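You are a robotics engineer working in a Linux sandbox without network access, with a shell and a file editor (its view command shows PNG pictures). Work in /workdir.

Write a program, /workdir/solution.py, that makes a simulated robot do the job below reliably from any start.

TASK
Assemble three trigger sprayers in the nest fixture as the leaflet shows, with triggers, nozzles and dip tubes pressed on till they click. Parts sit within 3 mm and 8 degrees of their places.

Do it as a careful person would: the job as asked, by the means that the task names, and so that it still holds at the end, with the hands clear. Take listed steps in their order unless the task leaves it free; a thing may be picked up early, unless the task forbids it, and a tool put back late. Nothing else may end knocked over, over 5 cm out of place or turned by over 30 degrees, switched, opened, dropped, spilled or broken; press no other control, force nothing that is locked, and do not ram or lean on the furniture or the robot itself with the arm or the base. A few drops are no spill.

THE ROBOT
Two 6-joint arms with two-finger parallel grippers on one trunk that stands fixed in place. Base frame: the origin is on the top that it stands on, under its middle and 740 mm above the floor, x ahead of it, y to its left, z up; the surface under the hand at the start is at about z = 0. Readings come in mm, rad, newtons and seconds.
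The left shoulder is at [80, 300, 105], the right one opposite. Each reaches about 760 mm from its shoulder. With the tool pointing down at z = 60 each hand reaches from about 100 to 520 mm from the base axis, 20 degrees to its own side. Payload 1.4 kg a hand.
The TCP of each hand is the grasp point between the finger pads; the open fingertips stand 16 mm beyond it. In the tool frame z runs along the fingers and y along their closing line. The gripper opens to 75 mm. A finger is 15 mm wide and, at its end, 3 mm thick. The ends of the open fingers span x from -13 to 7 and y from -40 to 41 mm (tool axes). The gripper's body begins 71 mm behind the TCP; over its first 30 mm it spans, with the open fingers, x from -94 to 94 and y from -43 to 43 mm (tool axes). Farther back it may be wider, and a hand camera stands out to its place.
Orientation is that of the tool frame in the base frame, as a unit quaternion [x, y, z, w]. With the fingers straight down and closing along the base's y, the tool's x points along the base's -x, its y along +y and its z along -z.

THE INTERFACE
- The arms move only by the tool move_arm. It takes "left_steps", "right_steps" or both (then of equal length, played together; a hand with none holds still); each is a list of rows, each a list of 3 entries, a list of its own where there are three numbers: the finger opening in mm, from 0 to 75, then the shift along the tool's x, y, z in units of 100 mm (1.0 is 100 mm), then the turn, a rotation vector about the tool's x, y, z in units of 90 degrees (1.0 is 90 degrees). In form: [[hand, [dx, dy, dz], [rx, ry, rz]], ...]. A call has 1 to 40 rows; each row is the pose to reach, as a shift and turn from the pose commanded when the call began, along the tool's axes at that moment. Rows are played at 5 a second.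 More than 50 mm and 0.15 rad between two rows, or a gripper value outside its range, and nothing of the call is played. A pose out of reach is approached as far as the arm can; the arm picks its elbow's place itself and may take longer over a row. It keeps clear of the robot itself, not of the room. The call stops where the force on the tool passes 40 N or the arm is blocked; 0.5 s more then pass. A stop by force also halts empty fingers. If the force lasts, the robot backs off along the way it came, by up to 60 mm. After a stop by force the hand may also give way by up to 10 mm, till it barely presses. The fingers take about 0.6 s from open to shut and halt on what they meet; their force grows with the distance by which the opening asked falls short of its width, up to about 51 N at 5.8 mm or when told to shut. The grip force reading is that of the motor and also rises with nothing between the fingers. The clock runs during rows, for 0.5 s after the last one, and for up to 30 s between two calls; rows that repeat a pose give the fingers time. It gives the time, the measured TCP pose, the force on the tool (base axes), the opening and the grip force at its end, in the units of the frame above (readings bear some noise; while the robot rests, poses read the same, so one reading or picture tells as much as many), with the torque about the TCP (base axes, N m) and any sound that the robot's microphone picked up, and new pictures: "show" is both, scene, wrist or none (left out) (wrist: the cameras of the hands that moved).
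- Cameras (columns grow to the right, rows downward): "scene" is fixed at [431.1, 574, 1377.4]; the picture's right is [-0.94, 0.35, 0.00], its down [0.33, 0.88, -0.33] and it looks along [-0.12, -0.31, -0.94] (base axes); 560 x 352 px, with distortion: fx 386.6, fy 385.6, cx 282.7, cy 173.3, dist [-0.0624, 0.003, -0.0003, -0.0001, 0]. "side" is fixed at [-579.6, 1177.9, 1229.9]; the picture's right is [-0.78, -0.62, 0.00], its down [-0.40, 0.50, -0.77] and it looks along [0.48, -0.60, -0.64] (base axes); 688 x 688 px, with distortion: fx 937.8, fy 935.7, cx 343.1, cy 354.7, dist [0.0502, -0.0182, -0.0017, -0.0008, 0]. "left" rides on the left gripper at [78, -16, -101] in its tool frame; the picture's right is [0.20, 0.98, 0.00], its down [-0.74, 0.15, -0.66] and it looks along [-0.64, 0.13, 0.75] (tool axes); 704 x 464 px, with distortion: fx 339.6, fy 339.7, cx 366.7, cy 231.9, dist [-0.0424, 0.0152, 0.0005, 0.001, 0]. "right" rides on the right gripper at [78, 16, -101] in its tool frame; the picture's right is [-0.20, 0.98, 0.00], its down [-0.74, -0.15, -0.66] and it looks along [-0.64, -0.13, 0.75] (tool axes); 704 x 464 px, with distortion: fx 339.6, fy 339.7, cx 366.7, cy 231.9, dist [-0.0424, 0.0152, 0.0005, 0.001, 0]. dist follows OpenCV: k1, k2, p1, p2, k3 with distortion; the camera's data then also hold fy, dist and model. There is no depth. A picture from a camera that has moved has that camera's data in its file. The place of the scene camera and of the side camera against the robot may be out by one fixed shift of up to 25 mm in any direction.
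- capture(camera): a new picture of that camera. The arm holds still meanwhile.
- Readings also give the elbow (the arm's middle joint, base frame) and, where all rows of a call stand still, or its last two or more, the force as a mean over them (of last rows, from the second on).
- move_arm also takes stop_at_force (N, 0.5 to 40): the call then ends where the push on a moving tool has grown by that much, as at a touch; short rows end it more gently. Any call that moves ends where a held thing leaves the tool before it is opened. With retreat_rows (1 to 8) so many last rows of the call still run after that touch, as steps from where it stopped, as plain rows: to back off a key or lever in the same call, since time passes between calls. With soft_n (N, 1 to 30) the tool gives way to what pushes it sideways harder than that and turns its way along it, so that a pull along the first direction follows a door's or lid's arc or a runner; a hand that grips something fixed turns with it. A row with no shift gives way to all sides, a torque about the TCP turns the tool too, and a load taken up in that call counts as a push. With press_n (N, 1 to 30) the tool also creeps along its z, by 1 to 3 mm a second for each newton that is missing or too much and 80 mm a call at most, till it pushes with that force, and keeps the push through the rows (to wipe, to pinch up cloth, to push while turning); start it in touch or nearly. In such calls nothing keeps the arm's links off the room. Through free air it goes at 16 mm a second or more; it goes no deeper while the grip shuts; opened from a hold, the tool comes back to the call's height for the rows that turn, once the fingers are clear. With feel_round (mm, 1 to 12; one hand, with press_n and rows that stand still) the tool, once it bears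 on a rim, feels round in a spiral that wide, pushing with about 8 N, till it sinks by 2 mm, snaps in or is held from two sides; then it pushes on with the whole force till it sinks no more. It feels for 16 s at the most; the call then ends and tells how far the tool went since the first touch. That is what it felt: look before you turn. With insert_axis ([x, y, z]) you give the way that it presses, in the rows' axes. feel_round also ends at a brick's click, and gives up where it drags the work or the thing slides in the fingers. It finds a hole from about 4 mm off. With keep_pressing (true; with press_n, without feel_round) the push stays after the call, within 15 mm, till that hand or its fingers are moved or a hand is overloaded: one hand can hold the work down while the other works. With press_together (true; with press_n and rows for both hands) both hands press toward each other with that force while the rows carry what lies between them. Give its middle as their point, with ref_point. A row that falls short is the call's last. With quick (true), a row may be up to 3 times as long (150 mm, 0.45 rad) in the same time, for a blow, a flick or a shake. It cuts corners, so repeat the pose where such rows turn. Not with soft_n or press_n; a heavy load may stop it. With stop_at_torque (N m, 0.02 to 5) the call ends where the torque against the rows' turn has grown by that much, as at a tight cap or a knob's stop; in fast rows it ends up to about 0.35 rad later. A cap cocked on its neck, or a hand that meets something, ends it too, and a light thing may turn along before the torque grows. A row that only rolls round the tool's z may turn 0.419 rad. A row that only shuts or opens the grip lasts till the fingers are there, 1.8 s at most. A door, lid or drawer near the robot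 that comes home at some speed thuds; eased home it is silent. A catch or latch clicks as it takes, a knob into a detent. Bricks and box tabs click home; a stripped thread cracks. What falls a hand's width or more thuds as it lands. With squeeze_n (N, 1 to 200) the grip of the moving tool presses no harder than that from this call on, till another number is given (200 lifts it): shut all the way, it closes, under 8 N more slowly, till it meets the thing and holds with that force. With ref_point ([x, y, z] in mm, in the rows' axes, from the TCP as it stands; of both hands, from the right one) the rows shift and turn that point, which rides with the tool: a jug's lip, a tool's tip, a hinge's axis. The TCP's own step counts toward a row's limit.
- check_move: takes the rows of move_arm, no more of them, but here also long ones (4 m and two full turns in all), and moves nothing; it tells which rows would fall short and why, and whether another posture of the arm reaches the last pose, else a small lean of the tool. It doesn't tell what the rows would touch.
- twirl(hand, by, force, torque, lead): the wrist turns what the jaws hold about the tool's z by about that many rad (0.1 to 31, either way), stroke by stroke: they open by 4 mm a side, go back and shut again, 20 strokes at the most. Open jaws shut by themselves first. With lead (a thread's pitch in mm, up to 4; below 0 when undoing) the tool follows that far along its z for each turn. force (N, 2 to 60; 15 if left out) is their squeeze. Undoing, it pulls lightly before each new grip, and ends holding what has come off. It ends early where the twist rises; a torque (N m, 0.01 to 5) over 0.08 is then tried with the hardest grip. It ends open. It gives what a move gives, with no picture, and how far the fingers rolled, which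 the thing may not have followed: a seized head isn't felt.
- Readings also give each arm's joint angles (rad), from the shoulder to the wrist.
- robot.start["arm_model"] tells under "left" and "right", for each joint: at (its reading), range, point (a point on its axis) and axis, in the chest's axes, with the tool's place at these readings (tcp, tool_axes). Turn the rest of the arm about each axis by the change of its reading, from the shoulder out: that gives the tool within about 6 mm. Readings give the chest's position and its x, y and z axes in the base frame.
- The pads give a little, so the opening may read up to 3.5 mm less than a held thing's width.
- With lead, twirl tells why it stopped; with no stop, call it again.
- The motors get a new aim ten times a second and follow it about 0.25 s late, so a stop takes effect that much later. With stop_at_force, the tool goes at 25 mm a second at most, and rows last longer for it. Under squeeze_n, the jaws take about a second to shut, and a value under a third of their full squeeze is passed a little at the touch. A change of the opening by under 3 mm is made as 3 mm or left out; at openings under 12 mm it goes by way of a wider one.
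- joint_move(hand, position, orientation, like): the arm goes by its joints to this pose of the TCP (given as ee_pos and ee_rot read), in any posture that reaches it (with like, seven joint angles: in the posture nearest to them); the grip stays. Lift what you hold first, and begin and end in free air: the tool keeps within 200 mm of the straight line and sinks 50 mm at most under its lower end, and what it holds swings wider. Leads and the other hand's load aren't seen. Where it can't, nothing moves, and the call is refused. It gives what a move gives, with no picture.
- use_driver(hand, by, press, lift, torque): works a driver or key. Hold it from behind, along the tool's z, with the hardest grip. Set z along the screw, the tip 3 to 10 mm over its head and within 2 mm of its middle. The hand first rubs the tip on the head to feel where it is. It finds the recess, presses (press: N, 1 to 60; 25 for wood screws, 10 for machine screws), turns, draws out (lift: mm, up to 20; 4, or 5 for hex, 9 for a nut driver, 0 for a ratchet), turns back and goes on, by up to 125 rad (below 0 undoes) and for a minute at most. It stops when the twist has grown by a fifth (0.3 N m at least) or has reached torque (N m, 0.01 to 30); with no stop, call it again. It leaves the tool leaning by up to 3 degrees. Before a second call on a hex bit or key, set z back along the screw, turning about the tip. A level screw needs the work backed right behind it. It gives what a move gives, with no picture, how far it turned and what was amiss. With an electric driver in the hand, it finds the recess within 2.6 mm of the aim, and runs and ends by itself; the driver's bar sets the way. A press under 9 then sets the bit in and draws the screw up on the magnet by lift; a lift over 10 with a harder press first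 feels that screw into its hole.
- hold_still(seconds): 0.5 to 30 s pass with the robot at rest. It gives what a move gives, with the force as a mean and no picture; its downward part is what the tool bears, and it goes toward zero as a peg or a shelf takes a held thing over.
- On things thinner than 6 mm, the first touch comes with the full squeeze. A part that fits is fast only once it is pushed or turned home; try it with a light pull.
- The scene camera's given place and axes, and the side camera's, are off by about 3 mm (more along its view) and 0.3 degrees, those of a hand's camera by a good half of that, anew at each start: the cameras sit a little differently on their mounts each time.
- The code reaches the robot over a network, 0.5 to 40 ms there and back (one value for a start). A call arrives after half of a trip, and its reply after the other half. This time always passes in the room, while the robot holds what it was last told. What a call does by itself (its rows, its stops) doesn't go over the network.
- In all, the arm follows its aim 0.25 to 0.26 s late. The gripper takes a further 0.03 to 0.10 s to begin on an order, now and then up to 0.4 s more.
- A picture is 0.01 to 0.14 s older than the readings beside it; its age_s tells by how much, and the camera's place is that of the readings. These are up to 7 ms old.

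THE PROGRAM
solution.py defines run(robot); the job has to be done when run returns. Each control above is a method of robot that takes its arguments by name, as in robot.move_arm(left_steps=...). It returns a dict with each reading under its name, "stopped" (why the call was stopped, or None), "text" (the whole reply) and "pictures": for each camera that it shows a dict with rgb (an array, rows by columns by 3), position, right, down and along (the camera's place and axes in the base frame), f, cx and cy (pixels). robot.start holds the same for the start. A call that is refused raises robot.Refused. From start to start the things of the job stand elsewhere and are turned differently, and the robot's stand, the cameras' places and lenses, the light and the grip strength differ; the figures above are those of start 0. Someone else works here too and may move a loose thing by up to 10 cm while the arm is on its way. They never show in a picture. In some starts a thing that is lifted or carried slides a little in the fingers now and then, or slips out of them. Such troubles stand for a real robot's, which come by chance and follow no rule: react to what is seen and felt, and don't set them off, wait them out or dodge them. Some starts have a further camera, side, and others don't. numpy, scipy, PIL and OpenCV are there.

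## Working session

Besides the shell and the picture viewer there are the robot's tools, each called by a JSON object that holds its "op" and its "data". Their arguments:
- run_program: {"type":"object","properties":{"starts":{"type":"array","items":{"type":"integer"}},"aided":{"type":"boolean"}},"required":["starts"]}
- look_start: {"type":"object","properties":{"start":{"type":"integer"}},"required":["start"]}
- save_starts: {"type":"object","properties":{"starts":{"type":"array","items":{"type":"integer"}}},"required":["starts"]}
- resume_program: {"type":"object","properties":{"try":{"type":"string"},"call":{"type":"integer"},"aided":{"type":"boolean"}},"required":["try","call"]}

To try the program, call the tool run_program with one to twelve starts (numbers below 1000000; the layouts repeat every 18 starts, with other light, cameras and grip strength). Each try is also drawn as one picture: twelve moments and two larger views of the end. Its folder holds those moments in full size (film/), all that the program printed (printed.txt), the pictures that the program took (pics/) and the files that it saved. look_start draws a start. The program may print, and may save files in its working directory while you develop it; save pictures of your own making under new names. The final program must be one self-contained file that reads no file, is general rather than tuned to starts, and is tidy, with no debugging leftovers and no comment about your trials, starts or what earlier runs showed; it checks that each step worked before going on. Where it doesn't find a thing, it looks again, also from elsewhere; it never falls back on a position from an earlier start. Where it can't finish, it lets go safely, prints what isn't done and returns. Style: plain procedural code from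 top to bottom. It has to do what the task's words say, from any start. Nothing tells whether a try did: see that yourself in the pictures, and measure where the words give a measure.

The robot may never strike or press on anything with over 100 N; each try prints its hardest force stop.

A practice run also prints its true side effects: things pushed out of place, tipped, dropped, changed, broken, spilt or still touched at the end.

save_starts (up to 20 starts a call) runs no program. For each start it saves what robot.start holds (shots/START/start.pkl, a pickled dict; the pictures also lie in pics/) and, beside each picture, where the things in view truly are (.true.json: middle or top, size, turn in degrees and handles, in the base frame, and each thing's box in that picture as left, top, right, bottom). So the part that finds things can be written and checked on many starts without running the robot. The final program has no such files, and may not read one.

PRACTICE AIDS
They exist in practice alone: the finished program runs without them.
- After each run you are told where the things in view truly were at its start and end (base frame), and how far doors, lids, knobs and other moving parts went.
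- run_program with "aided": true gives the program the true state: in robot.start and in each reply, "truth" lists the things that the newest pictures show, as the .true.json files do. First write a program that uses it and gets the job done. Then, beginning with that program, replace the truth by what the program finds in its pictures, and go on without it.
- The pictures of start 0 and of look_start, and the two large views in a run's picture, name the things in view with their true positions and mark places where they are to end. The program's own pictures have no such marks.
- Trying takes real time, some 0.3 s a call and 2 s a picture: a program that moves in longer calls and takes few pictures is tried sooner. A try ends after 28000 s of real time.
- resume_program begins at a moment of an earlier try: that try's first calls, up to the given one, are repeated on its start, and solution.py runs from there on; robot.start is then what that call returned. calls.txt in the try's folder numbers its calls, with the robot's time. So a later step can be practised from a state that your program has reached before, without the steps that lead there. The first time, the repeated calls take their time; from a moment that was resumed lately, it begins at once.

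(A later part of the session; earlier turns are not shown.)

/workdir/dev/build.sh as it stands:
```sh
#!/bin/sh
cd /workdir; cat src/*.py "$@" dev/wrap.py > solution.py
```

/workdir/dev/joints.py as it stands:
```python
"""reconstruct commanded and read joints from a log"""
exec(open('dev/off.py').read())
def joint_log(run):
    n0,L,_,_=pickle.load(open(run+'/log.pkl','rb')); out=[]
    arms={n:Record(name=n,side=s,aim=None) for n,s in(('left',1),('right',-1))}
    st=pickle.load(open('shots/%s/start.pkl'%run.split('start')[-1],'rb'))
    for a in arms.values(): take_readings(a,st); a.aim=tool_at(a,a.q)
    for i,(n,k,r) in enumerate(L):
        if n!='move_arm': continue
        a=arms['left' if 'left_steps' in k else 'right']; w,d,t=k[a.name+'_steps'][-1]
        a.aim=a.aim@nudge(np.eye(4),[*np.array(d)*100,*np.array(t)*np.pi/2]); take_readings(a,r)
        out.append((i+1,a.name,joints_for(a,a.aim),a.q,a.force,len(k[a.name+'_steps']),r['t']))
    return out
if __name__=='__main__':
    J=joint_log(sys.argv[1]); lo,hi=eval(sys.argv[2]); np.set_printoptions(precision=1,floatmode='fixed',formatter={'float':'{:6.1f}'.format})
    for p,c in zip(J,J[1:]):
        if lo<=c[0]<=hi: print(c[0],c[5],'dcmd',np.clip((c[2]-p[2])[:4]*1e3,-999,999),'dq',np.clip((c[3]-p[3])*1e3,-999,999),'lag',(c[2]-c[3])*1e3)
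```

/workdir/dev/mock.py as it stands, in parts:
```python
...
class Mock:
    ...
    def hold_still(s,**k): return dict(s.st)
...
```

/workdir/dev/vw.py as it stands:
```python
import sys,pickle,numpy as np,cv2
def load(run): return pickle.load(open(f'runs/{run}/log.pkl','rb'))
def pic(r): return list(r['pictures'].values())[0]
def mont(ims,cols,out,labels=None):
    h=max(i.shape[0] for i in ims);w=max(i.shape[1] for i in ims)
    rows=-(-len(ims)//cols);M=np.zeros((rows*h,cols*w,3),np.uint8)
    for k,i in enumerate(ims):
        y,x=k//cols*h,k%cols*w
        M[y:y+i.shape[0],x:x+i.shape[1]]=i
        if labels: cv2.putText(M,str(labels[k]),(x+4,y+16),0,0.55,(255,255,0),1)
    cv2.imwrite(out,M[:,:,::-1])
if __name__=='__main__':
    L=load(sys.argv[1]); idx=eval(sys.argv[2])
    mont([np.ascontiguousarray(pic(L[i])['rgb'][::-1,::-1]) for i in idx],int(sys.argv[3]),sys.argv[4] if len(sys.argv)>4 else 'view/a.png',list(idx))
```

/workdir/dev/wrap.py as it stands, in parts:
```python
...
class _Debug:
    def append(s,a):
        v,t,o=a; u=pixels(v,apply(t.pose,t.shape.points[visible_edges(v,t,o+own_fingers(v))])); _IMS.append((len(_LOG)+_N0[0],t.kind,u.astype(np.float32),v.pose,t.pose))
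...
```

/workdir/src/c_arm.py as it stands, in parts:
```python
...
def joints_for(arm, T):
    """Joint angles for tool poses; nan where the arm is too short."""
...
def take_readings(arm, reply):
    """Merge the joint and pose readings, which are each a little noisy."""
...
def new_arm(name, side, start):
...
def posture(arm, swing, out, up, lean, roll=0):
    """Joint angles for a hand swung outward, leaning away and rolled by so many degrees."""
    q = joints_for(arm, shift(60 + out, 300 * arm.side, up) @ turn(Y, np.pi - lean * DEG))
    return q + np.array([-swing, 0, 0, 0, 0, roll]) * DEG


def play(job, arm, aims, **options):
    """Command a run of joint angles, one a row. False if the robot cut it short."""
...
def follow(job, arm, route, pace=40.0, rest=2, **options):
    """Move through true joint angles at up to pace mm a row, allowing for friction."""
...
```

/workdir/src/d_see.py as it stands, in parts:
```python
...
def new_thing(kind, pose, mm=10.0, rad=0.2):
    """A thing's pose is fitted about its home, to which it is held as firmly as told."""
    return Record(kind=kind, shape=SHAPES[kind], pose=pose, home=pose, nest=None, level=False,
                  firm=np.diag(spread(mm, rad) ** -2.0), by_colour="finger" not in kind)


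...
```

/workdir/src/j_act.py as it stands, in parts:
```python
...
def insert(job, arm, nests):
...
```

```bash
cd /workdir && cat dev/off.py | head -100; export OMP_NUM_THREADS=1; python3 dev/joints.py runs/013_start21 "50,100"
```

```text
"""offline helpers around src/*"""
import sys,glob,pickle,time,os; sys.path.insert(0,'/workdir/dev')
for f in sorted(glob.glob('/workdir/src/*.py')): exec(compile(open(f).read(),f,'exec'))
from vw import mont
from mock import truth
np.set_printoptions(linewidth=200,suppress=True,precision=2)
RUNS=sorted(glob.glob('/workdir/runs/011_*'))
def nominal(s):
    T=shift(77.6,-16*s,-101.5); T[:3,:3]=Rotation.from_matrix(np.array([[.2*s,.98,0],[-.74,.15*s,-.66],[-.64,.13*s,.75]]).T).as_matrix(); return nudge(T,[0,0,0,0,0,-.0035*s])
def load_views(run):
    L=pickle.load(open(run+'/log.pkl','rb'))
    arms={n:Record(name=n,side=s,error=ERROR_MEAN.copy(),mount=nominal(s),trim=np.eye(4),table_colour=np.log([88,113,143])) for n,s in(('left',1),('right',-1))}; V=[]
    for a in arms.values(): a.first=np.array([0.003,0.435,1.272,1.429,1.56,0.0]); a.first_terms=error_terms(a,a.first,np.zeros(6)); set_error(a,ERROR_MEAN)
    for r in L:
        a=arms[r['h']]; a.q,a.way,a.width=r['q'],r['way'],r['w']; V.append(new_view(a,r['raw']))
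    return list(arms.values()),V
def overlay(v,things,size=500,pad=15,gamma=.7,crop=None,dots=True):
    U=[pixels(v,apply(t.pose,t.shape.points[visible_edges(v,t,list(things)+own_fingers(v))])) for t in things]
    A=np.array([[0,0],v.size]) if crop is None else pixels(v,np.vstack([apply(t.pose,t.shape.corners) for t in crop])).clip(0,v.size)
    if crop is None: pad=0
    lo,hi=A.min(0)-pad,A.max(0)+pad; s=size/(hi-lo).max()
    im=cv2.warpAffine(v.rgb,np.array([[-s,0,s*hi[0]],[0,-s,s*hi[1]]]),tuple(((hi-lo)*s).astype(int).tolist()),flags=cv2.INTER_CUBIC)
    im=((im/255.)**gamma*255).astype(np.uint8)
    if dots:
      for k,u in enumerate(U):
        for x,y in (hi-u)*s: cv2.circle(im,(int(x*16),int(y*16)),8,[(255,0,0),(0,255,0),(255,255,0),(255,0,255)][k%4],-1,cv2.LINE_AA,4)
    return im
def mosaic(V,x0=-80,x1=720,y0=-450,y1=780,s=1.,z=0,T=np.eye(4)):
    Yg,Xg=np.meshgrid(np.arange(y1,y0,-1/s),np.arange(x1,x0,-1/s)); P=apply(T,np.stack([Xg,Yg,Xg*0+z],-1))
    acc=0;W=1e-12
    for v in V:
        uv=pixels(v,P); m=~silhouette(v,own_fingers(v),5); m[360:]=0; d=v.pose[:3,3]-P
        w=value_at(m,uv)*(d[...,2]/length(d)*200/length(d))**6
        acc=acc+cv2.remap(v.rgb,uv.astype(np.float32),None,cv2.INTER_LINEAR)*w[...,None]; W=W+w
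    return ((acc/W[...,None]/255)**.7*255).astype(np.uint8)
def calibrated(run,f='dev/cal1.pkl'):
    arms,V=load_views(run); c=pickle.load(open('/workdir/'+f,'rb'))[run]
    for a,(m,e) in zip(arms,c[0]): a.mount=m; set_error(a,e)
    for v,p in zip(V,c[1]): place_camera(v); v.pose=p
    return arms,V,c[2]
def ticks(im,x0,x1,y0,y1,s):
    im=im.copy()
    for x in range(int(x0)//20*20+20,int(x1),20): cv2.putText(im,'-%d'%x,(0,int((x1-x)*s)+4),0,0.35,(255,255,0),1)
    for y in range(int(y0)//20*20+20,int(y1),20): cv2.putText(im,'|%d'%y,(int((y1-y)*s)-1,10),0,0.35,(255,255,0),1)
    return im
note=lambda *a:None
from scipy.spatial import cKDTree
def param_step(kind,build,th,scenes,reach,fixed=(),prior=.3):
    """scenes: list of (views, things of this kind, others)"""
    keys=[k for k in th if k not in fixed]; S=SHAPES[kind]
    def d(k):
        P=build(**{**th,k:th[k]+1e-4}).points; D=(P[cKDTree(P).query(S.points)[1]]-S.points)/1e-4; D[length(D)>300]=0; return D
    dP=np.stack([d(k) for k in keys],2); n=len(keys); HH=np.eye(n)*prior; bb=np.zeros(n)
    for V,T,O in scenes:
        nodes=V+T; sl={id(x):n+6*i+np.arange(6) for i,x in enumerate(nodes)}; H=np.zeros((n+6*len(nodes),)*2); b=np.zeros(len(H))
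        for x in nodes: c=sl[id(x)]; H[np.ix_(c,c)]+=x.firm; b[c]+=x.firm@gap(x.pose,x.home)
        for f in all_edges(V,T,O,reach):
            m,w,g,P=edge_misses(f); w=w/(1+(m/(reach/2.5))**2)**2
            J=np.hstack([np.einsum('ni,nik->nk',g@f.thing.pose[:3,:3],dP[f.index]),g,np.cross(P-f.thing.pose[:3,3],g),-g,-np.cross(P-f.view.pose[:3,3],g)]); c=np.r_[np.arange(n),sl[id(f.thing)],sl[id(f.view)]]
            H[np.ix_(c,c)]+=J.T@(J*w[:,None]); b[c]+=J.T@(m*w)
        K=np.linalg.solve(H[n:,n:],H[n:,:n]); HH+=H[:n,:n]-H[:n,n:]@K; bb+=b[:n]-K.T@b[n:]
    for k,v in zip(keys,-np.linalg.solve(HH,bb)): th[k]=round(float(th[k]+v),3)
    SHAPES[kind]=build(**th)
    for V,T,O in scenes:
        for t in T: t.shape=SHAPES[kind]
MID=dict(body=[-10.5,0,35.1],trigger=[-14.7,0,13],nozzle=[0,0,8],piston=[0,0,10],tube=[-54.3,0,0])
def true_pose(t):
    k=t['name'].split()[-1]; R=turn(Z,(t['yaw']+90)*DEG)@turn(Y,0 if k=='tube' else -t['tilt']*DEG)
    return k,shift(*t['centre'])@R@shift(*-np.array(MID[k]))
def true_things(run):
    T={}
    for t in truth(int(run.split('start')[-1]))+sum([r['truth'] or [] for r in pickle.load(open(run+'/log.pkl','rb'))],[]): T[t['name'],tuple(t['centre'])]=t
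    return [t for t in T.values() if t['name']!='leaflet']
def plain_things(run):
    out=[]
    for t in true_things(run):
        k,T=true_pose(t)
        if k=='tube' or t['tilt'] in(0,27,33):
            if k!='tube': low=apply(T,SHAPES[k].corners)[:,2].min(); T=shift(z=(8 if low>5 else 0)-low)@T
            out.append(new_thing(k,T,.3,.01)); out[-1].firm[2,2]=100
    return out
def load_log(run):
    start,L=pickle.load(open(run+'/log.pkl','rb')); arms={n:new_arm(n,s,start) for n,s in(('left',1),('right',-1))}; V=[]
    for n,k,r in L:
        if n=='move_arm':
            a=arms['left' if 'left_steps' in k else 'right']; b=a.q; take_readings(a,r); a.way=np.clip(a.way+(a.q-b)/.002,-1,1)
        if n=='capture': V.append(new_view(arms[k['camera']],r['pictures'][k['camera']]))
    return list(arms.values()),V
R12=sorted(glob.glob('/workdir/runs/012_*'))
50 2 dcmd [   2.9    2.1    4.5    0.0] dq [   1.0    9.9    3.1   -2.7    0.2    0.8] lag [   2.4   -2.5    2.2   -3.9    4.3    5.2]
51 2 dcmd [   1.6  -11.6    3.2    0.0] dq [   0.6   -8.7    1.6    0.9   -1.3   -1.1] lag [   3.4   -5.4    3.8   -4.8    5.6    6.3]
52 4 dcmd [  -0.0    0.0   -0.0    0.0] dq [   2.8   -5.4    3.5   -1.7    2.5    0.5] lag [   0.6   -0.0    0.3   -3.1    3.1    5.9]
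53 3 dcmd [   2.8  -31.5  -98.1  131.9] dq [   2.0  -32.8  -93.4  117.1    0.9    1.6] lag [   1.4    1.3   -4.3   11.7    2.2    6.0]
54 14 dcmd [ 999.0  371.5 -387.7 -223.9] dq [ 999.0  372.3 -393.3 -200.4  300.9  999.0] lag [   2.1    0.5    1.3  -11.9    7.4    4.8]
56 5 dcmd [   1.4    7.3   33.8  -33.8] dq [   6.0    7.2   36.2  -44.2    5.7    4.9] lag [  -2.5    0.6   -1.1   -1.5    2.0    2.2]
57 2 dcmd [  -3.0  -14.5   10.2    0.0] dq [  -5.3   -9.8    5.7    0.4    0.0    0.3] lag [  -0.2   -4.0    3.3   -1.9    2.0    1.9]
58 2 dcmd [  -0.0    0.0   -7.5    0.0] dq [   0.8    1.9   -5.2    0.3   -0.8   -0.4] lag [  -1.1   -5.9    1.0   -2.2    2.7    2.3]
59 2 dcmd [  -0.6   -0.1    7.3    0.0] dq [  -0.9   -3.6    6.8   -0.6    0.8    0.4] lag [  -0.7   -2.4    1.5   -1.6    2.0    1.9]
60 2 dcmd [   0.0    6.6   -7.3   -0.0] dq [   0.6    1.7   -3.5    0.4    0.1   -0.7] lag [  -1.3    2.5   -2.2   -2.0    1.8    2.6]
62 2 dcmd [   6.8    6.8   -1.5    0.0] dq [   4.1    2.7    0.2   -0.5    0.1    0.0] lag [   1.5    6.7   -3.9   -1.4    1.8    2.6]
63 2 dcmd [  -0.0    1.1   -0.5   -0.0] dq [   1.5    3.1   -0.3    0.2   -0.4   -0.1] lag [  -0.1    4.7   -4.1   -1.6    2.1    2.7]
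64 2 dcmd [  -6.3    0.7   -0.6    0.0] dq [  -5.5    4.5   -5.0    0.4   -0.2    0.3] lag [  -0.8    0.9    0.2   -2.0    2.4    2.4]
65 2 dcmd [   0.0   -7.2    7.5   -0.0] dq [  -0.2   -1.1    3.1    0.2   -0.1   -0.1] lag [  -0.6   -5.1    4.7   -2.2    2.5    2.5]
66 5 dcmd [  -0.0   10.0   13.8  -26.5] dq [  -1.5    5.8   12.9  -18.1   -0.3    0.3] lag [   0.9   -0.9    5.5  -10.6    2.8    2.1]
67 5 dcmd [   5.5    3.4   13.8  -17.2] dq [   4.8    1.2   17.1  -18.4    0.6    0.2] lag [   1.7    1.3    2.3   -9.4    2.1    2.0]
68 5 dcmd [   0.1    3.7   13.6  -17.2] dq [   1.4    3.5   10.6  -17.9    0.0   -0.3] lag [   0.3    1.4    5.3   -8.8    2.1    2.3]
69 5 dcmd [  -5.5    4.0   13.3  -17.3] dq [  -6.4   -0.1   17.4  -17.5   -1.7   -1.1] lag [   1.2    5.5    1.2   -8.6    3.8    3.4]
70 5 dcmd [   5.6    4.2   13.1  -17.3] dq [   7.8    9.6    8.4  -13.8    5.4    0.7] lag [  -1.0    0.1    5.9  -12.1    3.1    6.1]
71 2 dcmd [  -0.0    0.0    0.0    0.0] dq [  -2.1   -1.3    7.1   -9.3   -1.6    0.9] lag [   1.1    1.4   -1.2   -2.8    4.7    5.2]
72 3 dcmd [  -0.0  -26.7  -79.8  108.9] dq [   1.2  -20.6  -77.2   91.0   -0.1    1.6] lag [  -0.1   -4.7   -3.7   15.1    4.8    3.6]
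73 2 dcmd [  -0.0   -0.0    0.0   -0.0] dq [  -0.2    1.4   -6.6   13.0    0.2    1.4] lag [   0.1   -6.1    2.9    2.1    4.6    2.2]
75 25 dcmd [ 541.7   79.8 -232.5  445.7] dq [ 540.2   75.0 -236.3  444.4 -337.0 -999.0] lag [   1.6   -1.3    6.7    3.4   -7.5   -9.3]
77 5 dcmd [  35.5   20.7  161.2 -201.5] dq [  35.6   14.7  166.4 -192.1   -1.7   35.1] lag [   1.5    4.8    1.5   -6.0   -7.6    5.7]
78 5 dcmd [   0.0   24.6   79.1 -103.7] dq [   0.4   24.1   80.0 -104.8   -0.0    0.8] lag [   1.1    5.3    0.6   -4.9   -7.5    4.9]
80 2 dcmd [  -7.3    0.1    5.9    0.0] dq [  -4.3    1.5    5.8   -1.3   -0.5    0.5] lag [  -1.9    3.9    0.8   -3.6   -7.0    4.4]
81 2 dcmd [  -0.9    0.4   -6.1   -0.0] dq [  -0.9    3.2   -3.8    0.3    0.4   -0.3] lag [  -2.0    1.2   -1.5   -3.9   -7.4    4.8]
82 4 dcmd [   0.0    0.0   -0.0    0.0] dq [  -2.3   -0.9    0.2   -0.7   -0.4    0.1] lag [   0.4    2.0   -1.7   -3.2   -7.0    4.7]
83 4 dcmd [   0.0  -33.0  -83.1  118.2] dq [  -0.2  -30.6  -78.2   99.9   -0.3    0.5] lag [   0.6   -0.3   -6.6   15.1   -6.8    4.1]
84 24 dcmd [-325.9   16.0  -73.8 -204.1] dq [-325.6   14.6  -83.9 -178.1  393.2  999.0] lag [   0.4    1.1    3.5  -10.9    7.4    9.0]
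86 5 dcmd [   4.7    0.0   33.9  -37.3] dq [   6.2    1.0   34.9  -40.6   12.3   15.2] lag [  -1.1    0.1    2.4   -7.6    3.1    4.1]
87 2 dcmd [   2.1   -9.0    4.2    0.0] dq [  -0.0   -0.9    1.3    0.7   -0.4    0.0] lag [   1.1   -7.9    5.3   -8.3    3.5    4.0]
89 2 dcmd [   2.2    3.4   -2.7   -0.0] dq [   2.3    0.3   -0.0   -0.2    0.0    0.1] lag [   1.0   -4.8    2.6   -8.1    3.4    3.9]
90 5 dcmd [  -0.0    7.7   16.1  -20.6] dq [   1.4    0.5   19.2  -23.7    0.2    0.5] lag [  -0.4    2.4   -0.5   -5.1    3.2    3.4]
91 5 dcmd [  -5.6    3.1   14.1  -17.2] dq [  -6.1    6.7    8.9   -9.7   -1.6    0.2] lag [   0.1   -1.3    4.7  -12.5    4.9    3.2]
92 5 dcmd [   5.6    3.4   13.8  -17.1] dq [   6.9    0.5   13.3  -19.7    5.3   -0.9] lag [  -1.2    1.7    5.2   -9.9    3.8   -3.2]
93 5 dcmd [  -5.5    3.7   13.5  -17.1] dq [  -4.9    7.2   11.8  -14.9   -3.8   -0.1] lag [  -1.8   -1.9    7.0  -12.2  -10.5   -3.1]
94 5 dcmd [   0.1    3.9   13.2  -17.1] dq [   0.6    1.1   15.4  -19.1   -0.5    0.3] lag [  -2.3    0.9    4.8  -10.2  -10.0   -3.4]
95 2 dcmd [   0.0   -0.0    0.0   -0.0] dq [  -1.6   -0.1    0.0   -0.3   -2.5    0.3] lag [  -0.8    1.0    4.8  -10.0   -7.5   -3.7]
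96 3 dcmd [   0.0  -25.5  -85.9  113.5] dq [  -0.4  -19.3  -78.2   89.5    0.5   -0.5] lag [  -0.4   -5.2   -2.9   14.1   -8.0   -3.3]
97 2 dcmd [   0.0    0.0    0.0   -0.0] dq [   2.6    0.8   -5.4    9.4    1.1    1.2] lag [  -3.0   -6.0    2.5    4.7   -9.0   -4.5]
99 9 dcmd [ 816.6 -585.7  428.4  419.7] dq [ 810.3 -587.8  431.5  412.2  438.5  999.0] lag [   3.2   -3.9   -0.7   12.2   12.1   14.5]
```

```bash
cd /workdir && ls runs/013_start21 && sed -n 1,20p runs/013_start21/calls.txt && python3 -c "
import pickle
n0,L,_,_=pickle.load(open('runs/013_start21/log.pkl','rb'))
print(L[60][2]['text']); print(L[60][2].keys())"
```

```text
calls.txt
film
film.png
log.pkl
notes.txt
pics
printed.txt
solution.py
1 3.3 s move_arm
2 6.4 s move_arm
3 8.1 s move_arm
4 8.1 s capture
5 10.3 s move_arm
6 10.3 s capture
7 12.5 s move_arm
8 12.5 s capture
9 14.4 s move_arm
10 14.4 s capture
11 16.4 s move_arm
12 16.4 s capture
13 19.0 s move_arm
14 19.0 s capture
15 23.7 s move_arm
16 23.7 s capture
17 27.9 s move_arm
18 27.9 s capture
19 33.9 s move_arm
20 33.9 s capture
taken
dict_keys(['stopped', 'text', 'taken', 'truth', 'pictures'])
```

```bash
cd /workdir && cat > dev/x_joint.py <<'EOF'

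def run(robot):
    job = Record(robot=robot, clicks=0, failures=[], parts=[], debug=[],
                 furniture=[new_thing("stand", np.eye(4))],
                 arms=[new_arm("left", 1, robot.start), new_arm("right", -1, robot.start)])
    arm = job.arms[1]
    out=[]
    def rec(tag,r=None):
        if r: take_readings(arm,r)
        out.append((tag,joints_for(arm,arm.aim),arm.q.copy(),arm.force.copy()))
    q0=posture(arm,0,300,110,15)
    follow(job,arm,[q0],rest=0); rec('go')
    for i in range(10): rec('hold',robot.hold_still(seconds=0.5))
    for i in range(10): play(job,arm,[joints_for(arm,arm.aim)]); rec('null')
    rng=np.random.default_rng(0)
    for k in range(8):
        d=rng.normal(size=6)*0.006
        play(job,arm,[joints_for(arm,arm.aim)+d]); rec('step')
        for i in range(6):
            if k%2: rec('hold',robot.hold_still(seconds=0.5))
            else: play(job,arm,[joints_for(arm,arm.aim)]); rec('null')
    for k in range(30):
        play(job,arm,[joints_for(arm,arm.aim)+0.001*(1 if k<15 else -1)]); rec('ramp')
    import pickle; pickle.dump(out,open('out.pkl','wb'))
EOF
dev/build.sh dev/x_joint.py
```

```text
(no output)
```

{"op": "run_program", "data": {"starts": [21], "aided": true}}

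```text
start 21: the program ran to its end; ended at 87 s after 107 calls; force stops 0; side effects: none; picture: runs/015_start21/film.png
truly, at the start (base frame, mm): sprayer body middle [124.0, 488.0, 35.0], turned -101.0 degrees; pump piston middle [298.0, -135.0, 18.0], turned 49.0 degrees; sprayer body middle [186.0, 158.0, 32.0], turned -72.0 degrees; pump piston middle [122.0, -103.0, 10.0], turned -11.0 degrees; sprayer body middle [294.0, 78.0, 35.0], turned 132.0 degrees; pump piston middle [270.0, 203.0, 10.0], turned -162.0 degrees; blue trigger middle [349.0, -198.0, 15.0], turned 154.0 degrees; blue nozzle middle [64.0, 56.0, 8.0], turned -105.0 degrees; dip tube middle [235.0, 434.0, 20.0], turned -90.0 degrees; blue trigger middle [141.0, -8.0, 7.0], turned 102.0 degrees; blue nozzle middle [259.0, -139.0, 16.0], turned 90.0 degrees; dip tube middle [235.0, 386.0, 20.0], turned -90.0 degrees; blue trigger middle [312.0, -71.0, 15.0], turned -178.0 degrees; blue nozzle middle [217.0, 37.0, 8.0], turned -54.0 degrees; dip tube middle [235.0, 338.0, 20.0], turned -90.0 degrees; leaflet middle [568.0, 174.0, 133.0], turned -81.0 degrees
truly, at the end (base frame, mm): sprayer body middle [124.0, 488.0, 35.0], turned -101.0 degrees; pump piston middle [298.0, -135.0, 18.0], turned 49.0 degrees; sprayer body middle [186.0, 158.0, 32.0], turned -72.0 degrees; pump piston middle [122.0, -103.0, 10.0], turned -11.0 degrees; sprayer body middle [294.0, 78.0, 35.0], turned 132.0 degrees; pump piston middle [270.0, 203.0, 10.0], turned -162.0 degrees; blue trigger middle [349.0, -198.0, 15.0], turned 154.0 degrees; blue nozzle middle [64.0, 56.0, 8.0], turned -105.0 degrees; dip tube middle [235.0, 434.0, 20.0], turned -90.0 degrees; blue trigger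 middle [141.0, -8.0, 7.0], turned 102.0 degrees; blue nozzle middle [259.0, -139.0, 16.0], turned 90.0 degrees; dip tube middle [235.0, 386.0, 20.0], turned -90.0 degrees; blue trigger middle [312.0, -71.0, 15.0], turned -178.0 degrees; blue nozzle middle [217.0, 37.0, 8.0], turned -54.0 degrees; dip tube middle [235.0, 338.0, 20.0], turned -90.0 degrees; leaflet middle [568.0, 174.0, 133.0], turned -81.0 degrees
calls 107 pics 0 cpu 0
```

```bash
cd /workdir && python3 -c "
import pickle,numpy as np
np.set_printoptions(formatter={'float':'{:6.1f}'.format},linewidth=200)
o=pickle.load(open('runs/015_start21/out.pkl','rb'))
for p,c in zip([o[0]]+o,o): print(c[0][:4], (c[1]-p[1])*1e3 if c[0]=='step' else '', 'lag',(c[1]-c[2])*1e3)
"
```

```text
go  lag [   0.3   -7.3    7.5  -32.1    9.2   -6.6]
hold  lag [   0.7   -5.6    3.8  -11.7    9.0   -6.4]
hold  lag [   0.7   -5.6    3.8  -11.7    9.0   -6.4]
hold  lag [   1.4   -5.7    3.5  -11.7    9.4   -6.2]
hold  lag [   1.7   -5.7    3.5  -11.7    9.6   -5.0]
hold  lag [   1.7   -5.1    3.2  -11.8    9.6   -5.0]
hold  lag [   1.8   -5.1    3.2  -11.8    9.6   -4.9]
hold  lag [   1.8   -5.1    3.2  -11.8    9.6   -4.9]
hold  lag [   1.8   -5.1    3.2  -11.8    9.6   -4.9]
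hold  lag [   1.8   -5.1    3.2  -11.8    9.6   -4.9]
hold  lag [   1.8   -5.0    3.1  -11.9    9.6   -4.9]
null  lag [   1.6   -5.0    3.1  -11.9    8.8   -4.9]
null  lag [   1.6   -5.0    3.1  -11.9    8.8   -4.9]
null  lag [   1.6   -4.5    2.2  -11.4    8.8   -4.9]
null  lag [   1.8   -4.5    2.2  -11.4    8.8   -4.8]
null  lag [   1.8   -4.5    2.2  -11.4    8.8   -4.8]
null  lag [   1.8   -4.5    2.2  -11.4    8.8   -4.8]
null  lag [   1.8   -4.5    2.2  -11.4    8.8   -4.8]
null  lag [   1.8   -4.4    2.3  -11.5    8.8   -4.8]
null  lag [   1.8   -4.4    2.3  -11.5    8.8   -4.8]
null  lag [   1.8   -4.4    2.3  -11.5    8.8   -4.8]
step [   0.8   -0.8    3.8    0.6   -3.2    2.2] lag [  -1.1   -3.6    2.3   -8.9    5.4   -4.5]
null  lag [  -1.1   -3.7    2.4   -8.8    5.4   -4.5]
null  lag [  -1.1   -3.7    2.4   -8.8    5.4   -4.5]
null  lag [  -1.1   -3.7    2.2   -8.8    5.4   -4.5]
null  lag [  -1.1   -3.7    2.2   -8.8    5.4   -4.5]
null  lag [  -1.1   -3.7    2.2   -8.8    5.4   -4.5]
null  lag [  -1.1   -3.7    2.2   -8.8    5.4   -4.5]
step [   7.8    5.7   -4.2   -7.6   -3.7    0.2] lag [   0.6    1.8   -2.6   -9.8    2.7   -4.4]
hold  lag [   0.1    1.7   -2.2   -8.9    2.9   -4.7]
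hold  lag [   0.1    1.7   -2.0   -8.8    2.9   -4.7]
hold  lag [  -0.1    1.8   -2.1   -9.0    2.9   -4.7]
hold  lag [  -0.1    1.8   -2.1   -9.0    2.9   -4.7]
hold  lag [  -0.4    1.8   -1.9   -8.9    2.9   -4.0]
hold  lag [  -0.6    1.8   -1.9   -8.9    2.9   -4.1]
step [ -14.0   -1.3   -7.5   -4.4   -3.3   -1.9] lag [  -3.2   -0.8    0.9  -12.5   -0.7   -4.2]
null  lag [  -3.2   -0.3    0.5   -8.9   -0.7   -4.2]
null  lag [  -3.1   -0.3    0.5   -8.9   -0.8   -4.1]
null  lag [  -3.1   -0.5    0.6   -8.8   -0.8   -4.1]
null  lag [  -3.1   -0.5    0.6   -8.8   -0.8   -4.1]
null  lag [  -3.1   -0.5    0.6   -8.8   -0.8   -4.1]
null  lag [  -3.1   -0.3    0.7   -8.9   -0.8   -4.1]
step [   2.5    6.3   -0.8    8.2   -4.0    2.1] lag [  -1.1    3.8    0.0   -0.0   -3.7   -3.4]
hold  lag [  -2.3    0.7    2.5    0.0   -3.9   -3.8]
hold  lag [  -2.3    0.7    2.5    0.0   -3.9   -3.8]
hold  lag [  -2.3    0.2    3.6   -0.5   -3.9   -3.9]
hold  lag [  -2.3    0.2    3.6   -0.5   -3.9   -3.9]
hold  lag [  -2.3    0.2    3.6   -0.5   -3.9   -3.9]
hold  lag [  -2.3    0.1    3.7   -0.4   -3.9   -3.9]
step [   5.4    0.6   -4.5   -5.5   -2.7    1.3] lag [  -0.1    0.2    0.4   -5.9   -4.8   -2.3]
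null  lag [  -0.6   -0.7    0.9   -6.0   -4.8   -1.6]
null  lag [  -0.6   -0.8    1.0   -5.9   -4.8   -1.6]
null  lag [  -0.6   -0.7    1.1   -6.0   -4.8   -1.6]
null  lag [  -0.6   -0.8    1.2   -5.9   -4.8   -1.6]
null  lag [  -0.6   -0.8    1.2   -5.9   -4.8   -1.6]
null  lag [  -0.6   -0.8    1.5   -5.8   -4.8   -1.6]
step [  -6.1   -1.3   -1.0    3.2    1.3    2.1] lag [   0.5   -0.6    0.3   -2.1   -1.3    1.0]
hold  lag [  -3.6   -1.1    1.2   -2.6   -3.2    0.0]
hold  lag [  -3.6   -1.1    1.2   -2.6   -3.2    0.0]
hold  lag [  -3.6   -1.1    1.2   -2.6   -3.2    0.0]
hold  lag [  -3.6   -1.0    1.3   -2.7   -3.2    0.0]
hold  lag [  -3.6   -1.0    1.3   -2.7   -3.2    0.0]
hold  lag [  -3.6   -1.0    1.3   -2.7   -3.2    0.0]
step [  -3.9   -0.8    4.7    9.0   -7.6    9.1] lag [  -3.6   -1.1    0.1    5.0   -9.1    8.9]
null  lag [  -3.1   -1.7   -0.6    4.6   -9.1    8.2]
null  lag [  -3.1   -1.0   -1.6    5.0   -9.1    8.2]
null  lag [  -3.1   -1.0   -1.6    5.0   -9.1    8.2]
null  lag [  -3.1   -1.0   -1.6    5.0   -9.1    8.2]
null  lag [  -3.1   -1.0   -1.6    5.0   -9.1    8.2]
null  lag [  -3.1   -0.9   -1.5    4.9   -9.1    8.2]
step [   8.1    4.7    1.6   -1.9    8.7   11.8] lag [   3.1    3.7   -1.2    4.1   -0.9   15.6]
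hold  lag [   2.9    3.7   -1.2    4.1   -0.8   15.5]
hold  lag [   2.9    3.5   -1.2    3.5   -0.8   15.5]
hold  lag [   2.9    3.3   -1.3    3.6   -0.8   15.5]
hold  lag [   2.9    3.3   -1.3    3.6   -0.8   15.5]
hold  lag [   3.1    3.3   -0.9    2.5   -0.1   15.5]
hold  lag [   3.1    3.2   -1.0    2.6   -0.1   15.5]
ramp  lag [  -1.1    1.5   -0.2    4.9   -0.3    9.5]
ramp  lag [   0.2    3.2    0.3    5.7    0.6    9.1]
ramp  lag [   1.5    4.4    0.8    7.0    1.7    9.4]
ramp  lag [   1.9    2.3   -0.2    4.4    1.9    8.2]
ramp  lag [   0.5    3.2    0.3    4.0    3.3    6.8]
ramp  lag [   1.5    4.2    1.3    5.0    4.3    7.8]
ramp  lag [  -1.8    5.5    0.2    5.8    3.5    5.3]
ramp  lag [  -1.5    6.8   -2.9    7.0    3.4    4.9]
ramp  lag [   1.4    7.1   -2.1    6.6    6.0    6.9]
ramp  lag [  -2.7    6.2   -3.4    7.5    3.3    3.0]
ramp  lag [  -1.7    7.6   -3.3    9.0    4.3    4.0]
ramp  lag [  -1.7    1.1   -0.7    4.6    4.3    4.7]
ramp  lag [  -0.7    1.2    0.7    5.5    5.3    5.7]
ramp  lag [  -2.7    3.2   -1.4    6.3    6.2    3.1]
ramp  lag [  -2.8    1.2   -0.2    7.0    5.5    3.8]
ramp  lag [  -4.2    0.2   -1.2    6.0    3.5    2.6]
ramp  lag [  -1.5   -1.3    3.8    1.4    4.6    2.2]
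ramp  lag [  -2.5   -2.2    2.7    0.3    3.6    1.2]
ramp  lag [  -1.1   -4.7    3.5   -0.6    2.4    1.3]
ramp  lag [  -0.9   -5.5    4.0   -1.8    1.7    1.0]
ramp  lag [  -3.1   -2.2   -0.6   -3.1    0.6    0.4]
ramp  lag [  -4.4   -3.3    0.3   -3.5   -0.3   -0.8]
ramp  lag [  -3.2   -5.5    4.7   -4.4   -1.0   -1.7]
ramp  lag [  -5.1   -5.3    3.6   -5.5   -2.3   -3.0]
ramp  lag [  -4.4   -6.1    2.6   -6.7   -3.9   -4.1]
ramp  lag [  -0.5   -6.6    1.8   -8.2   -3.3   -4.8]
ramp  lag [  -1.5   -7.7    0.9   -9.0   -4.3   -5.8]
ramp  lag [   1.6   -1.8   -2.3   -5.6   -3.9   -3.4]
ramp  lag [  -1.4   -3.8   -1.0   -6.5   -5.0   -4.4]
ramp  lag [  -0.4   -5.6    3.0   -8.0   -5.9   -5.4]
```

```bash
cd /workdir
cat dev/vw.py; python3 -c "
import pickle
n0,L,_,_=pickle.load(open('runs/013_start21/log.pkl','rb'))
print(L[160][2]['truth'] or L[159][2]['truth'] or L[60][2]['truth']); print(L[61][2]['text'])"; ls runs/013_start21/pics | head; grep -n "" runs/013_start21/notes.txt | sed -n 125,250p | cut -d: -f2-
```

```text
import sys,pickle,numpy as np,cv2
def load(run): return pickle.load(open(f'runs/{run}/log.pkl','rb'))
def pic(r): return list(r['pictures'].values())[0]
def mont(ims,cols,out,labels=None):
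    h=max(i.shape[0] for i in ims);w=max(i.shape[1] for i in ims)
    rows=-(-len(ims)//cols);M=np.zeros((rows*h,cols*w,3),np.uint8)
    for k,i in enumerate(ims):
        y,x=k//cols*h,k%cols*w
        M[y:y+i.shape[0],x:x+i.shape[1]]=i
        if labels: cv2.putText(M,str(labels[k]),(x+4,y+16),0,0.55,(255,255,0),1)
    cv2.imwrite(out,M[:,:,::-1])
if __name__=='__main__':
    L=load(sys.argv[1]); idx=eval(sys.argv[2])
    mont([np.ascontiguousarray(pic(L[i])['rgb'][::-1,::-1]) for i in idx],int(sys.argv[3]),sys.argv[4] if len(sys.argv)>4 else 'view/a.png',list(idx))
[{'name': 'sprayer body', 'centre': [372.0, 234.0, 51.0], 'size': [31.0, 63.0, 70.0], 'yaw': -90.0, 'tilt': 0, 'foot_top_z': [16.0, 86.0]}, {'name': 'pump piston', 'centre': [298.0, -135.0, 18.0], 'size': [10.0, 10.0, 20.0], 'yaw': 49.0, 'tilt': 0, 'foot_top_z': [8.0, 28.0]}, {'name': 'sprayer body', 'centre': [371.0, 65.0, 51.0], 'size': [31.0, 63.0, 70.0], 'yaw': -90.0, 'tilt': 0, 'foot_top_z': [16.0, 86.0]}, {'name': 'pump piston', 'centre': [122.0, -103.0, 10.0], 'size': [10.0, 10.0, 20.0], 'yaw': -11.0, 'tilt': 0, 'foot_top_z': [0.0, 20.0]}, {'name': 'sprayer body', 'centre': [372.0, 150.0, 51.0], 'size': [31.0, 63.0, 70.0], 'yaw': -89.0, 'tilt': 0, 'foot_top_z': [16.0, 86.0]}, {'name': 'pump piston', 'centre': [371.0, 236.0, 71.0], 'size': [10.0, 10.0, 20.0], 'yaw': -139.0, 'tilt': 43, 'foot_top_z': [59.0, 82.0]}, {'name': 'blue trigger', 'centre': [349.0, -198.0, 15.0], 'size': [17.0, 46.0, 26.0], 'yaw': 154.0, 'tilt': 33, 'foot_top_z': [-8.0, 39.0]}, {'name': 'blue nozzle', 'centre': [64.0, 56.0, 8.0], 'size': [17.0, 17.0, 16.0], 'yaw': -105.0, 'tilt': 0, 'foot_top_z': [0.0, 16.0]}, {'name': 'dip tube', 'centre': [235.0, 434.0, 20.0], 'size': [12.0, 12.0, 109.0], 'yaw': -90.0, 'tilt': 90, 'foot_top_z':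 [13.0, 27.0]}, {'name': 'blue trigger', 'centre': [141.0, -8.0, 7.0], 'size': [17.0, 46.0, 26.0], 'yaw': 102.0, 'tilt': 33, 'foot_top_z': [-16.0, 31.0]}, {'name': 'blue nozzle', 'centre': [259.0, -139.0, 16.0], 'size': [17.0, 17.0, 16.0], 'yaw': 90.0, 'tilt': 0, 'foot_top_z': [8.0, 24.0]}, {'name': 'dip tube', 'centre': [235.0, 386.0, 20.0], 'size': [12.0, 12.0, 109.0], 'yaw': -90.0, 'tilt': 90, 'foot_top_z': [13.0, 27.0]}, {'name': 'blue trigger', 'centre': [312.0, -71.0, 15.0], 'size': [17.0, 46.0, 26.0], 'yaw': -178.0, 'tilt': 33, 'foot_top_z': [-8.0, 39.0]}, {'name': 'blue nozzle', 'centre': [217.0, 37.0, 8.0], 'size': [17.0, 17.0, 16.0], 'yaw': -54.0, 'tilt': 0, 'foot_top_z': [0.0, 16.0]}, {'name': 'dip tube', 'centre': [235.0, 338.0, 20.0], 'size': [12.0, 12.0, 109.0], 'yaw': -90.0, 'tilt': 90, 'foot_top_z': [13.0, 27.0]}]
t: 112.5
left_ee_pos: [375.0, 231.9, 77.6]
left_ee_rot: [0.011, 0.987, -0.006, 0.16]
left_wrist_force: [-0.4, 0.4, 0.4]
left_ft_torque: [-0.03, 0.01, 0.0]
left_width: 27.2
left_finger_force: 50.3
left_joint angles: [0.215, 0.079, 0.0, 1.925, 0.82, 1.623, 0.185]
left_elbow: [100.0, 291.1, 368.0]
right_ee_pos: [168.1, -531.0, 167.9]
right_ee_rot: [0.507, 0.85, -0.075, 0.124]
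right_wrist_force: [-0.4, -0.6, 0.3]
right_ft_torque: [-0.02, 0.05, 0.0]
right_width: 30.0
right_finger_force: 0.0
right_joint angles: [-1.134, -0.152, 0.0, 1.784, 1.22, 1.557, -0.056]
right_elbow: [52.0, -282.0, 365.8]
left joints allow a turn about the tool's z of: [2.269, -1.92]
chest position: [-0.1, 0.1, 104.9]
chest axes: [[1.0, 0.0, 0.0], [0.0, 1.0, 0.0], [0.0, 0.0, 1.0]]
000_left.json
000_left.png
000_right.json
000_right.png
000_scene.json
000_scene.png
000_side.json
000_side.png
005_left.json
005_left.png
110 offset [ 1.1  1.8 32.   0.3 -0.1  0.9]
111 settle [ 0.8 -0.   1.1]
112 settle [-0.7  0.7 -0.3]
113 settle [-0.5  0.7 -0. ]
114 settle [ 1.1 -0.9  1.7]
116 refine body 0.67 442.98 [ 0.   0.  -0.   0.   0.  -0.1]
116 held [-0.2  0.2 -0.4 -0.3  0.1 -0.4]
116 refine fixture 0.90 688.66 [-0.3 -0.9  0.1  0.  -0.  -0.1]
116 offset [ 1.7  0.1 23.5 -0.1 -0.3 -0.2]
116 settle [-1.7 -0.1 -1.5]
117 settle [1.6 0.  1.1]
118 settle [-0.6  0.4 -0.6]
119 settle [-0.9  0.6 -0.3]
120 offset [ 0.8 -0.4 22.4 -0.2 -0.  -0.3] [ 0.4  0.  -0.4]
121 in -17.93 [-0.2  0.3 17.3 -0.1  0.1 -0.3] [ 1.9 -1.2  0.3]
122 in -13.45 [-0.2  0.6 11.8 -0.1  0.1 -0.3] [ 1.6 -1.5  0.2]
123 in -8.97 [-0.9  1.   8.1  0.   0.2 -0.2] [-1.6  1.4 -0.6]
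124 in -4.48 [-0.3  0.7  5.   0.   0.2 -0.3] [-1.   1.6  1.2]
125 in 0.00 [ 0.5  0.3  0.8 -0.1  0.  -0.3] [0.  0.3 0.7]
129 refine fixture 0.86 751.78 [-0.1 -1.4  0.1 -0.1 -0.1 -0.1]
129 refine body 0.72 422.36 [-0.1 -0.7 -0.9 -0.4 -0.5 -0.4]
129 body [ 0.4 -0.4 -0.  -0.5 -0.5 -0.7]
129 checkpoint
129 checkpoint
129 PLAN piston [270.6 203.   -0.1] left 2.21 False
129 travel left 675 1
131 refine piston 0.94 45.45 [-0.2  0.  -0.1 -0.1 -0.1  0.4]
131 belief 0.91
131 travel left 97 1
134 refine piston 0.76 59.65 [ 1.  -0.4 -0.1  0.   0.  -0. ]
134 settle [ 2.6 -1.2 -0.9]
135 settle [-0.3  0.4 -0.1]
136 grip [ 0.3  0.2  0.   0.1 -0.5  0.1] 8.10 9.60
137 travel left 347 3
139 refine piston 0.60 40.22 [ 1.1  0.4 -2.1 -0.3  7.4 -0. ]
139 held [-0.3  0.4  2.3  0.4  7.4 -0.1]
139 refine fixture 0.78 559.59 [-0.2 -0.4 -0.6  0.   0.1 -0.2]
139 refine body 0.70 339.03 [-0.1 -0.2  0.1 -0.2 -0.  -0.2]
139 body [ 0.4 -1.  -0.3 -0.6 -0.  -0.6]
139 offset [ 0.8  1.9 23.   0.   7.3  0.3]
140 settle [ 0.7 -0.3  0.5]
141 settle [0.6 0.2 0.5]
142 refine piston 0.60 40.86 [ 0.4 -0.1  0.1  0.1 -1.2  0. ]
142 held [-0.7  0.3  2.4  0.2  6.2 -0.1]
142 refine fixture 0.80 549.09 [-0.8 -0.4 -0.5  0.1  0.2 -0.2]
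142 refine body 0.65 314.29 [ 0.1  0.  -0.   0.1  0.1 -0. ]
142 body [ 0.4 -1.  -0.3 -0.5  0.1 -0.6]
142 offset [ 0.   0.3 16.1 -0.2 -1.3  0.2]
142 settle [-0.  -0.3 -0.9]
143 settle [-0.2  0.1 -1. ]
144 settle [-1.9  0.  -0.4]
145 settle [-0.6  0.3 -0.1]
146 offset [ 0.4 -0.2 15.1  0.2 -1.4  0.2] [ 1.3  0.1 -0.6]
147 in -11.29 [-2.2  0.3 10.6  0.3 -1.   0.2] [0.2 0.1 2.8]
148 in -7.53 [-1.5  0.2  9.6  0.2 -1.3  0.2] [-2.8  0.4 10.9]
149 press 6 [-4.4  0.6 17.9] [-0.1 -0.1 -1.2 -0.1 -0.1 -0. ] 0 8.10
150 pressed [-0.3  0.3  9.5  0.2 -1.6  0.3] [-2.9  0.3 11.6]
151 refine piston 0.53 42.03 [-0.2 -0.1 -0.  -0.2  0.4  0. ]
151 held [-0.5  0.3  2.4  0.4  6.6 -0.2]
151 refine fixture 0.81 567.76 [-1.3  0.2 -1.8  0.1  0.3 -0.1]
155 refine fixture 0.80 489.33 [-0.5 -0.  -0.6  0.   0.1 -0.1]
155 refine body 0.65 336.25 [ 0.1 -0.2  0.5 -0.   0.3  0.1]
155 body [ 0.5 -1.1  0.2 -0.6  0.4 -0.5]
155 refine piston 0.23 32.81 [ -0.3   0.1 -12.1  -0.6   1.6  -0.5]
155 result [-14.5   0.3  36. ]
155 checkpoint
155 PLAN piston [ 122.4 -102.7    0.1] left 2.29 False
155 travel left 685 1
157 refine piston 0.90 45.26 [ 0.4  0.3 -0.1 -0.1 -0.1 -0.9]
157 belief 0.87
157 travel left 74 1
160 refine piston 0.63 60.22 [ 0.2 -0.5  0.  -0.   0.1 -0.4]
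160 settle [-0.9 -1.  -2. ]
161 settle [-0.9  0.8 -1.1]
162 settle [-0.3 -1.3  1.6]
163 settle [-0.2  0.8 -0.3]
165 grip [-2.   0.2 -0.6  0.4 -0.4 -0.2] 8.10 9.60
166 travel left 529 3
168 refine piston 0.54 30.91 [ 2.2  0.2 -0.1 -0.5  1.2 -0.1]
168 held [-2.   0.2  0.8  0.5  1.2 -0.1]
168 refine fixture 0.85 695.30 [-0.  -0.3 -0.2  0.1  0.  -0. ]
168 refine body 0.74 334.41 [-0.  -0.1  0.  -0.2  0.1 -0.2]
168 body [ 0.6 -0.8 -0.5 -0.8  0.5  0.3]
168 offset [ 2.3  1.8 23.6 -0.3  1.2  0.4]
169 settle [1.  0.  0.1]
170 settle [-1.7  0.1 -0.9]
171 settle [-0.2 -0.3  0.3]
172 refine piston 0.51 46.17 [-1.4 -0.2  0.7  0.1  1.2  0.1]
172 held [-0.9 -0.  -0.3  0.3  2.4 -0.2]
172 refine fixture 0.84 708.31 [-0.6 -0.2 -0.3  0.2  0.1 -0.1]
172 refine body 0.74 316.32 [-0.2  0.  -0.   0.1  0.2 -0. ]
172 body [ 0.4 -0.8 -0.5 -0.6  0.7  0.2]
172 offset [-0.7  0.6 16.8 -0.1  1.   0.6]
172 settle [ 0.7 -0.6 -1.6]
173 settle [-0.3 -0.  -1.1]
174 settle [-0.6  0.2 -1.3]
175 settle [0.3 0.4 1.5]
176 offset [ 0.5  0.2 14.5  0.   1.2  0.6] [ 0.  0. -2.]
177 in -9.63 [-0.2  0.7  9.7  0.   1.2  0.7] [ 0.4 -0.6  0.7]
178 in -4.82 [ 0.   0.   5.1 -0.   1.1  0.6] [-0.1  0.3  0.8]
179 in 0.00 [0.2 0.3 1.2 0.2 1.4 0.6] [-0.3  0.1  2.8]
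180 press 6 [-0.6  0.1 12.1] [-0.5  0.3 -1.5 -0.1 -0.1  0. ] 0 8.10
181 pressed [0.6 0.4 0.9 0.1 1.3 0.6] [-3.1  1.   3.9]
182 refine piston 0.40 24.92 [-0.9  0.2 -0.6 -0.7 11.6  0.1]
182 held [ 0.1  0.2 -0.   0.8 14.  -0.4]
182 refine fixture 0.89 723.22 [-0.   0.1 -0.8  0.1  0.1 -0.1]
186 refine fixture 0.86 705.33 [-0.2 -0.2 -0.5  0.1  0.1 -0.1]
186 refine body 0.64 372.89 [ 0.2 -0.1 -0.1 -0.   0.1 -0.1]
186 body [ 0.6 -0.8 -0.6 -0.6  0.8  0.1]
186 refine piston 0.66 39.75 [  0.4  -0.7  -3.3   1.9 -14.4  -0.7]
186 result [-14.4  -0.1  34.8]
186 checkpoint
186 PLAN piston [ 297.7 -134.7    8. ] right 2.73 False
186 travel left 665 1
187 travel right 700 1
189 refine piston 0.84 45.23 [-0.2 -0.3 -0.1  0.  -0.1  1.1]
189 belief 0.81
189 travel right 95 1
192 refine piston 0.62 59.57 [0.7 1.5 0.2 0.2 0.1 0.4]
192 settle [ 1.2  2.5 -1.2]
193 settle [ 0.1  1.  -0.3]
194 settle [-0.4  0.5 -0.2]
195 settle [ 0.2 -0.7 -0.5]
197 grip [-0.6  0.3 -0.6 -0.4 -0.2 -0.6] 7.80 9.60
198 travel right 904 1
200 refine piston 0.51 36.93 [ 1.5 -0.7 -2.2 -0.3  2.7  0.1]
```

```bash
cd /workdir && cat > dev/ov.py <<'EOF'
"""dev/ov.py RUN "calls" [cols] [size] [kinds|full] : overlays of fitted things -> view/a.png"""
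import sys,pickle,glob,os,numpy as np,cv2
sys.path.insert(0,'dev'); from vw import mont
run=glob.glob('runs/'+sys.argv[1])[0]; calls=eval('['+sys.argv[2]+']'); cols=int(sys.argv[3]) if len(sys.argv)>3 else 3
size=int(sys.argv[4]) if len(sys.argv)>4 else 420; mode=sys.argv[5] if len(sys.argv)>5 else ''
n0,L,CK,IMS=pickle.load(open(run+'/log.pkl','rb'))
caps=[i+1+n0 for i,(n,k,r) in enumerate(L) if r.get('pictures')]
files=sorted(f for f in glob.glob(run+'/pics/*.png') if not os.path.basename(f).startswith('000'))
files.sort(key=lambda f:int(os.path.basename(f).split('_')[0])); files=files[-len(caps):]
ims=[]
for c in calls:
    plain=c<0; c=abs(c); c=max(x for x in caps if x<=c)
    rgb=cv2.imread(files[caps.index(c)])[:,:,::-1]; U=[m for m in IMS if m[0]==c]
    sel=[m[2] for m in U if (m[1] in mode if mode else m[1]!='fixture') and len(m[2])]
    if mode=='tip': A=np.array([[290,170],[440,310]])
    else: A=np.vstack(sel) if sel else np.array([[20,20],[684,400]])
    lo,hi=A.min(0)-20,A.max(0)+20; s=size/(hi-lo).max()
    im=cv2.warpAffine(rgb,np.array([[-s,0,s*hi[0]],[0,-s,s*hi[1]]]),tuple(((hi-lo)*s).astype(int).tolist()),flags=cv2.INTER_CUBIC)
    im=((im/255.)**.7*255).astype(np.uint8)
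    for k,m in enumerate([] if plain else U):
        for x,y in (hi-m[2])*s: cv2.circle(im,(int(x*16),int(y*16)),8,[(255,0,0),(0,255,0),(255,255,0),(255,0,255)][k%4],-1,cv2.LINE_AA,4)
    ims.append(im)
if os.path.exists('view/a.png'): os.remove('view/a.png')
mont(ims,cols,'view/a.png',calls)
EOF
python3 dev/ov.py '013*' "134,-139,139,142,151,160,168,172,182" 3 400 piston
```

```text
(no output)
```

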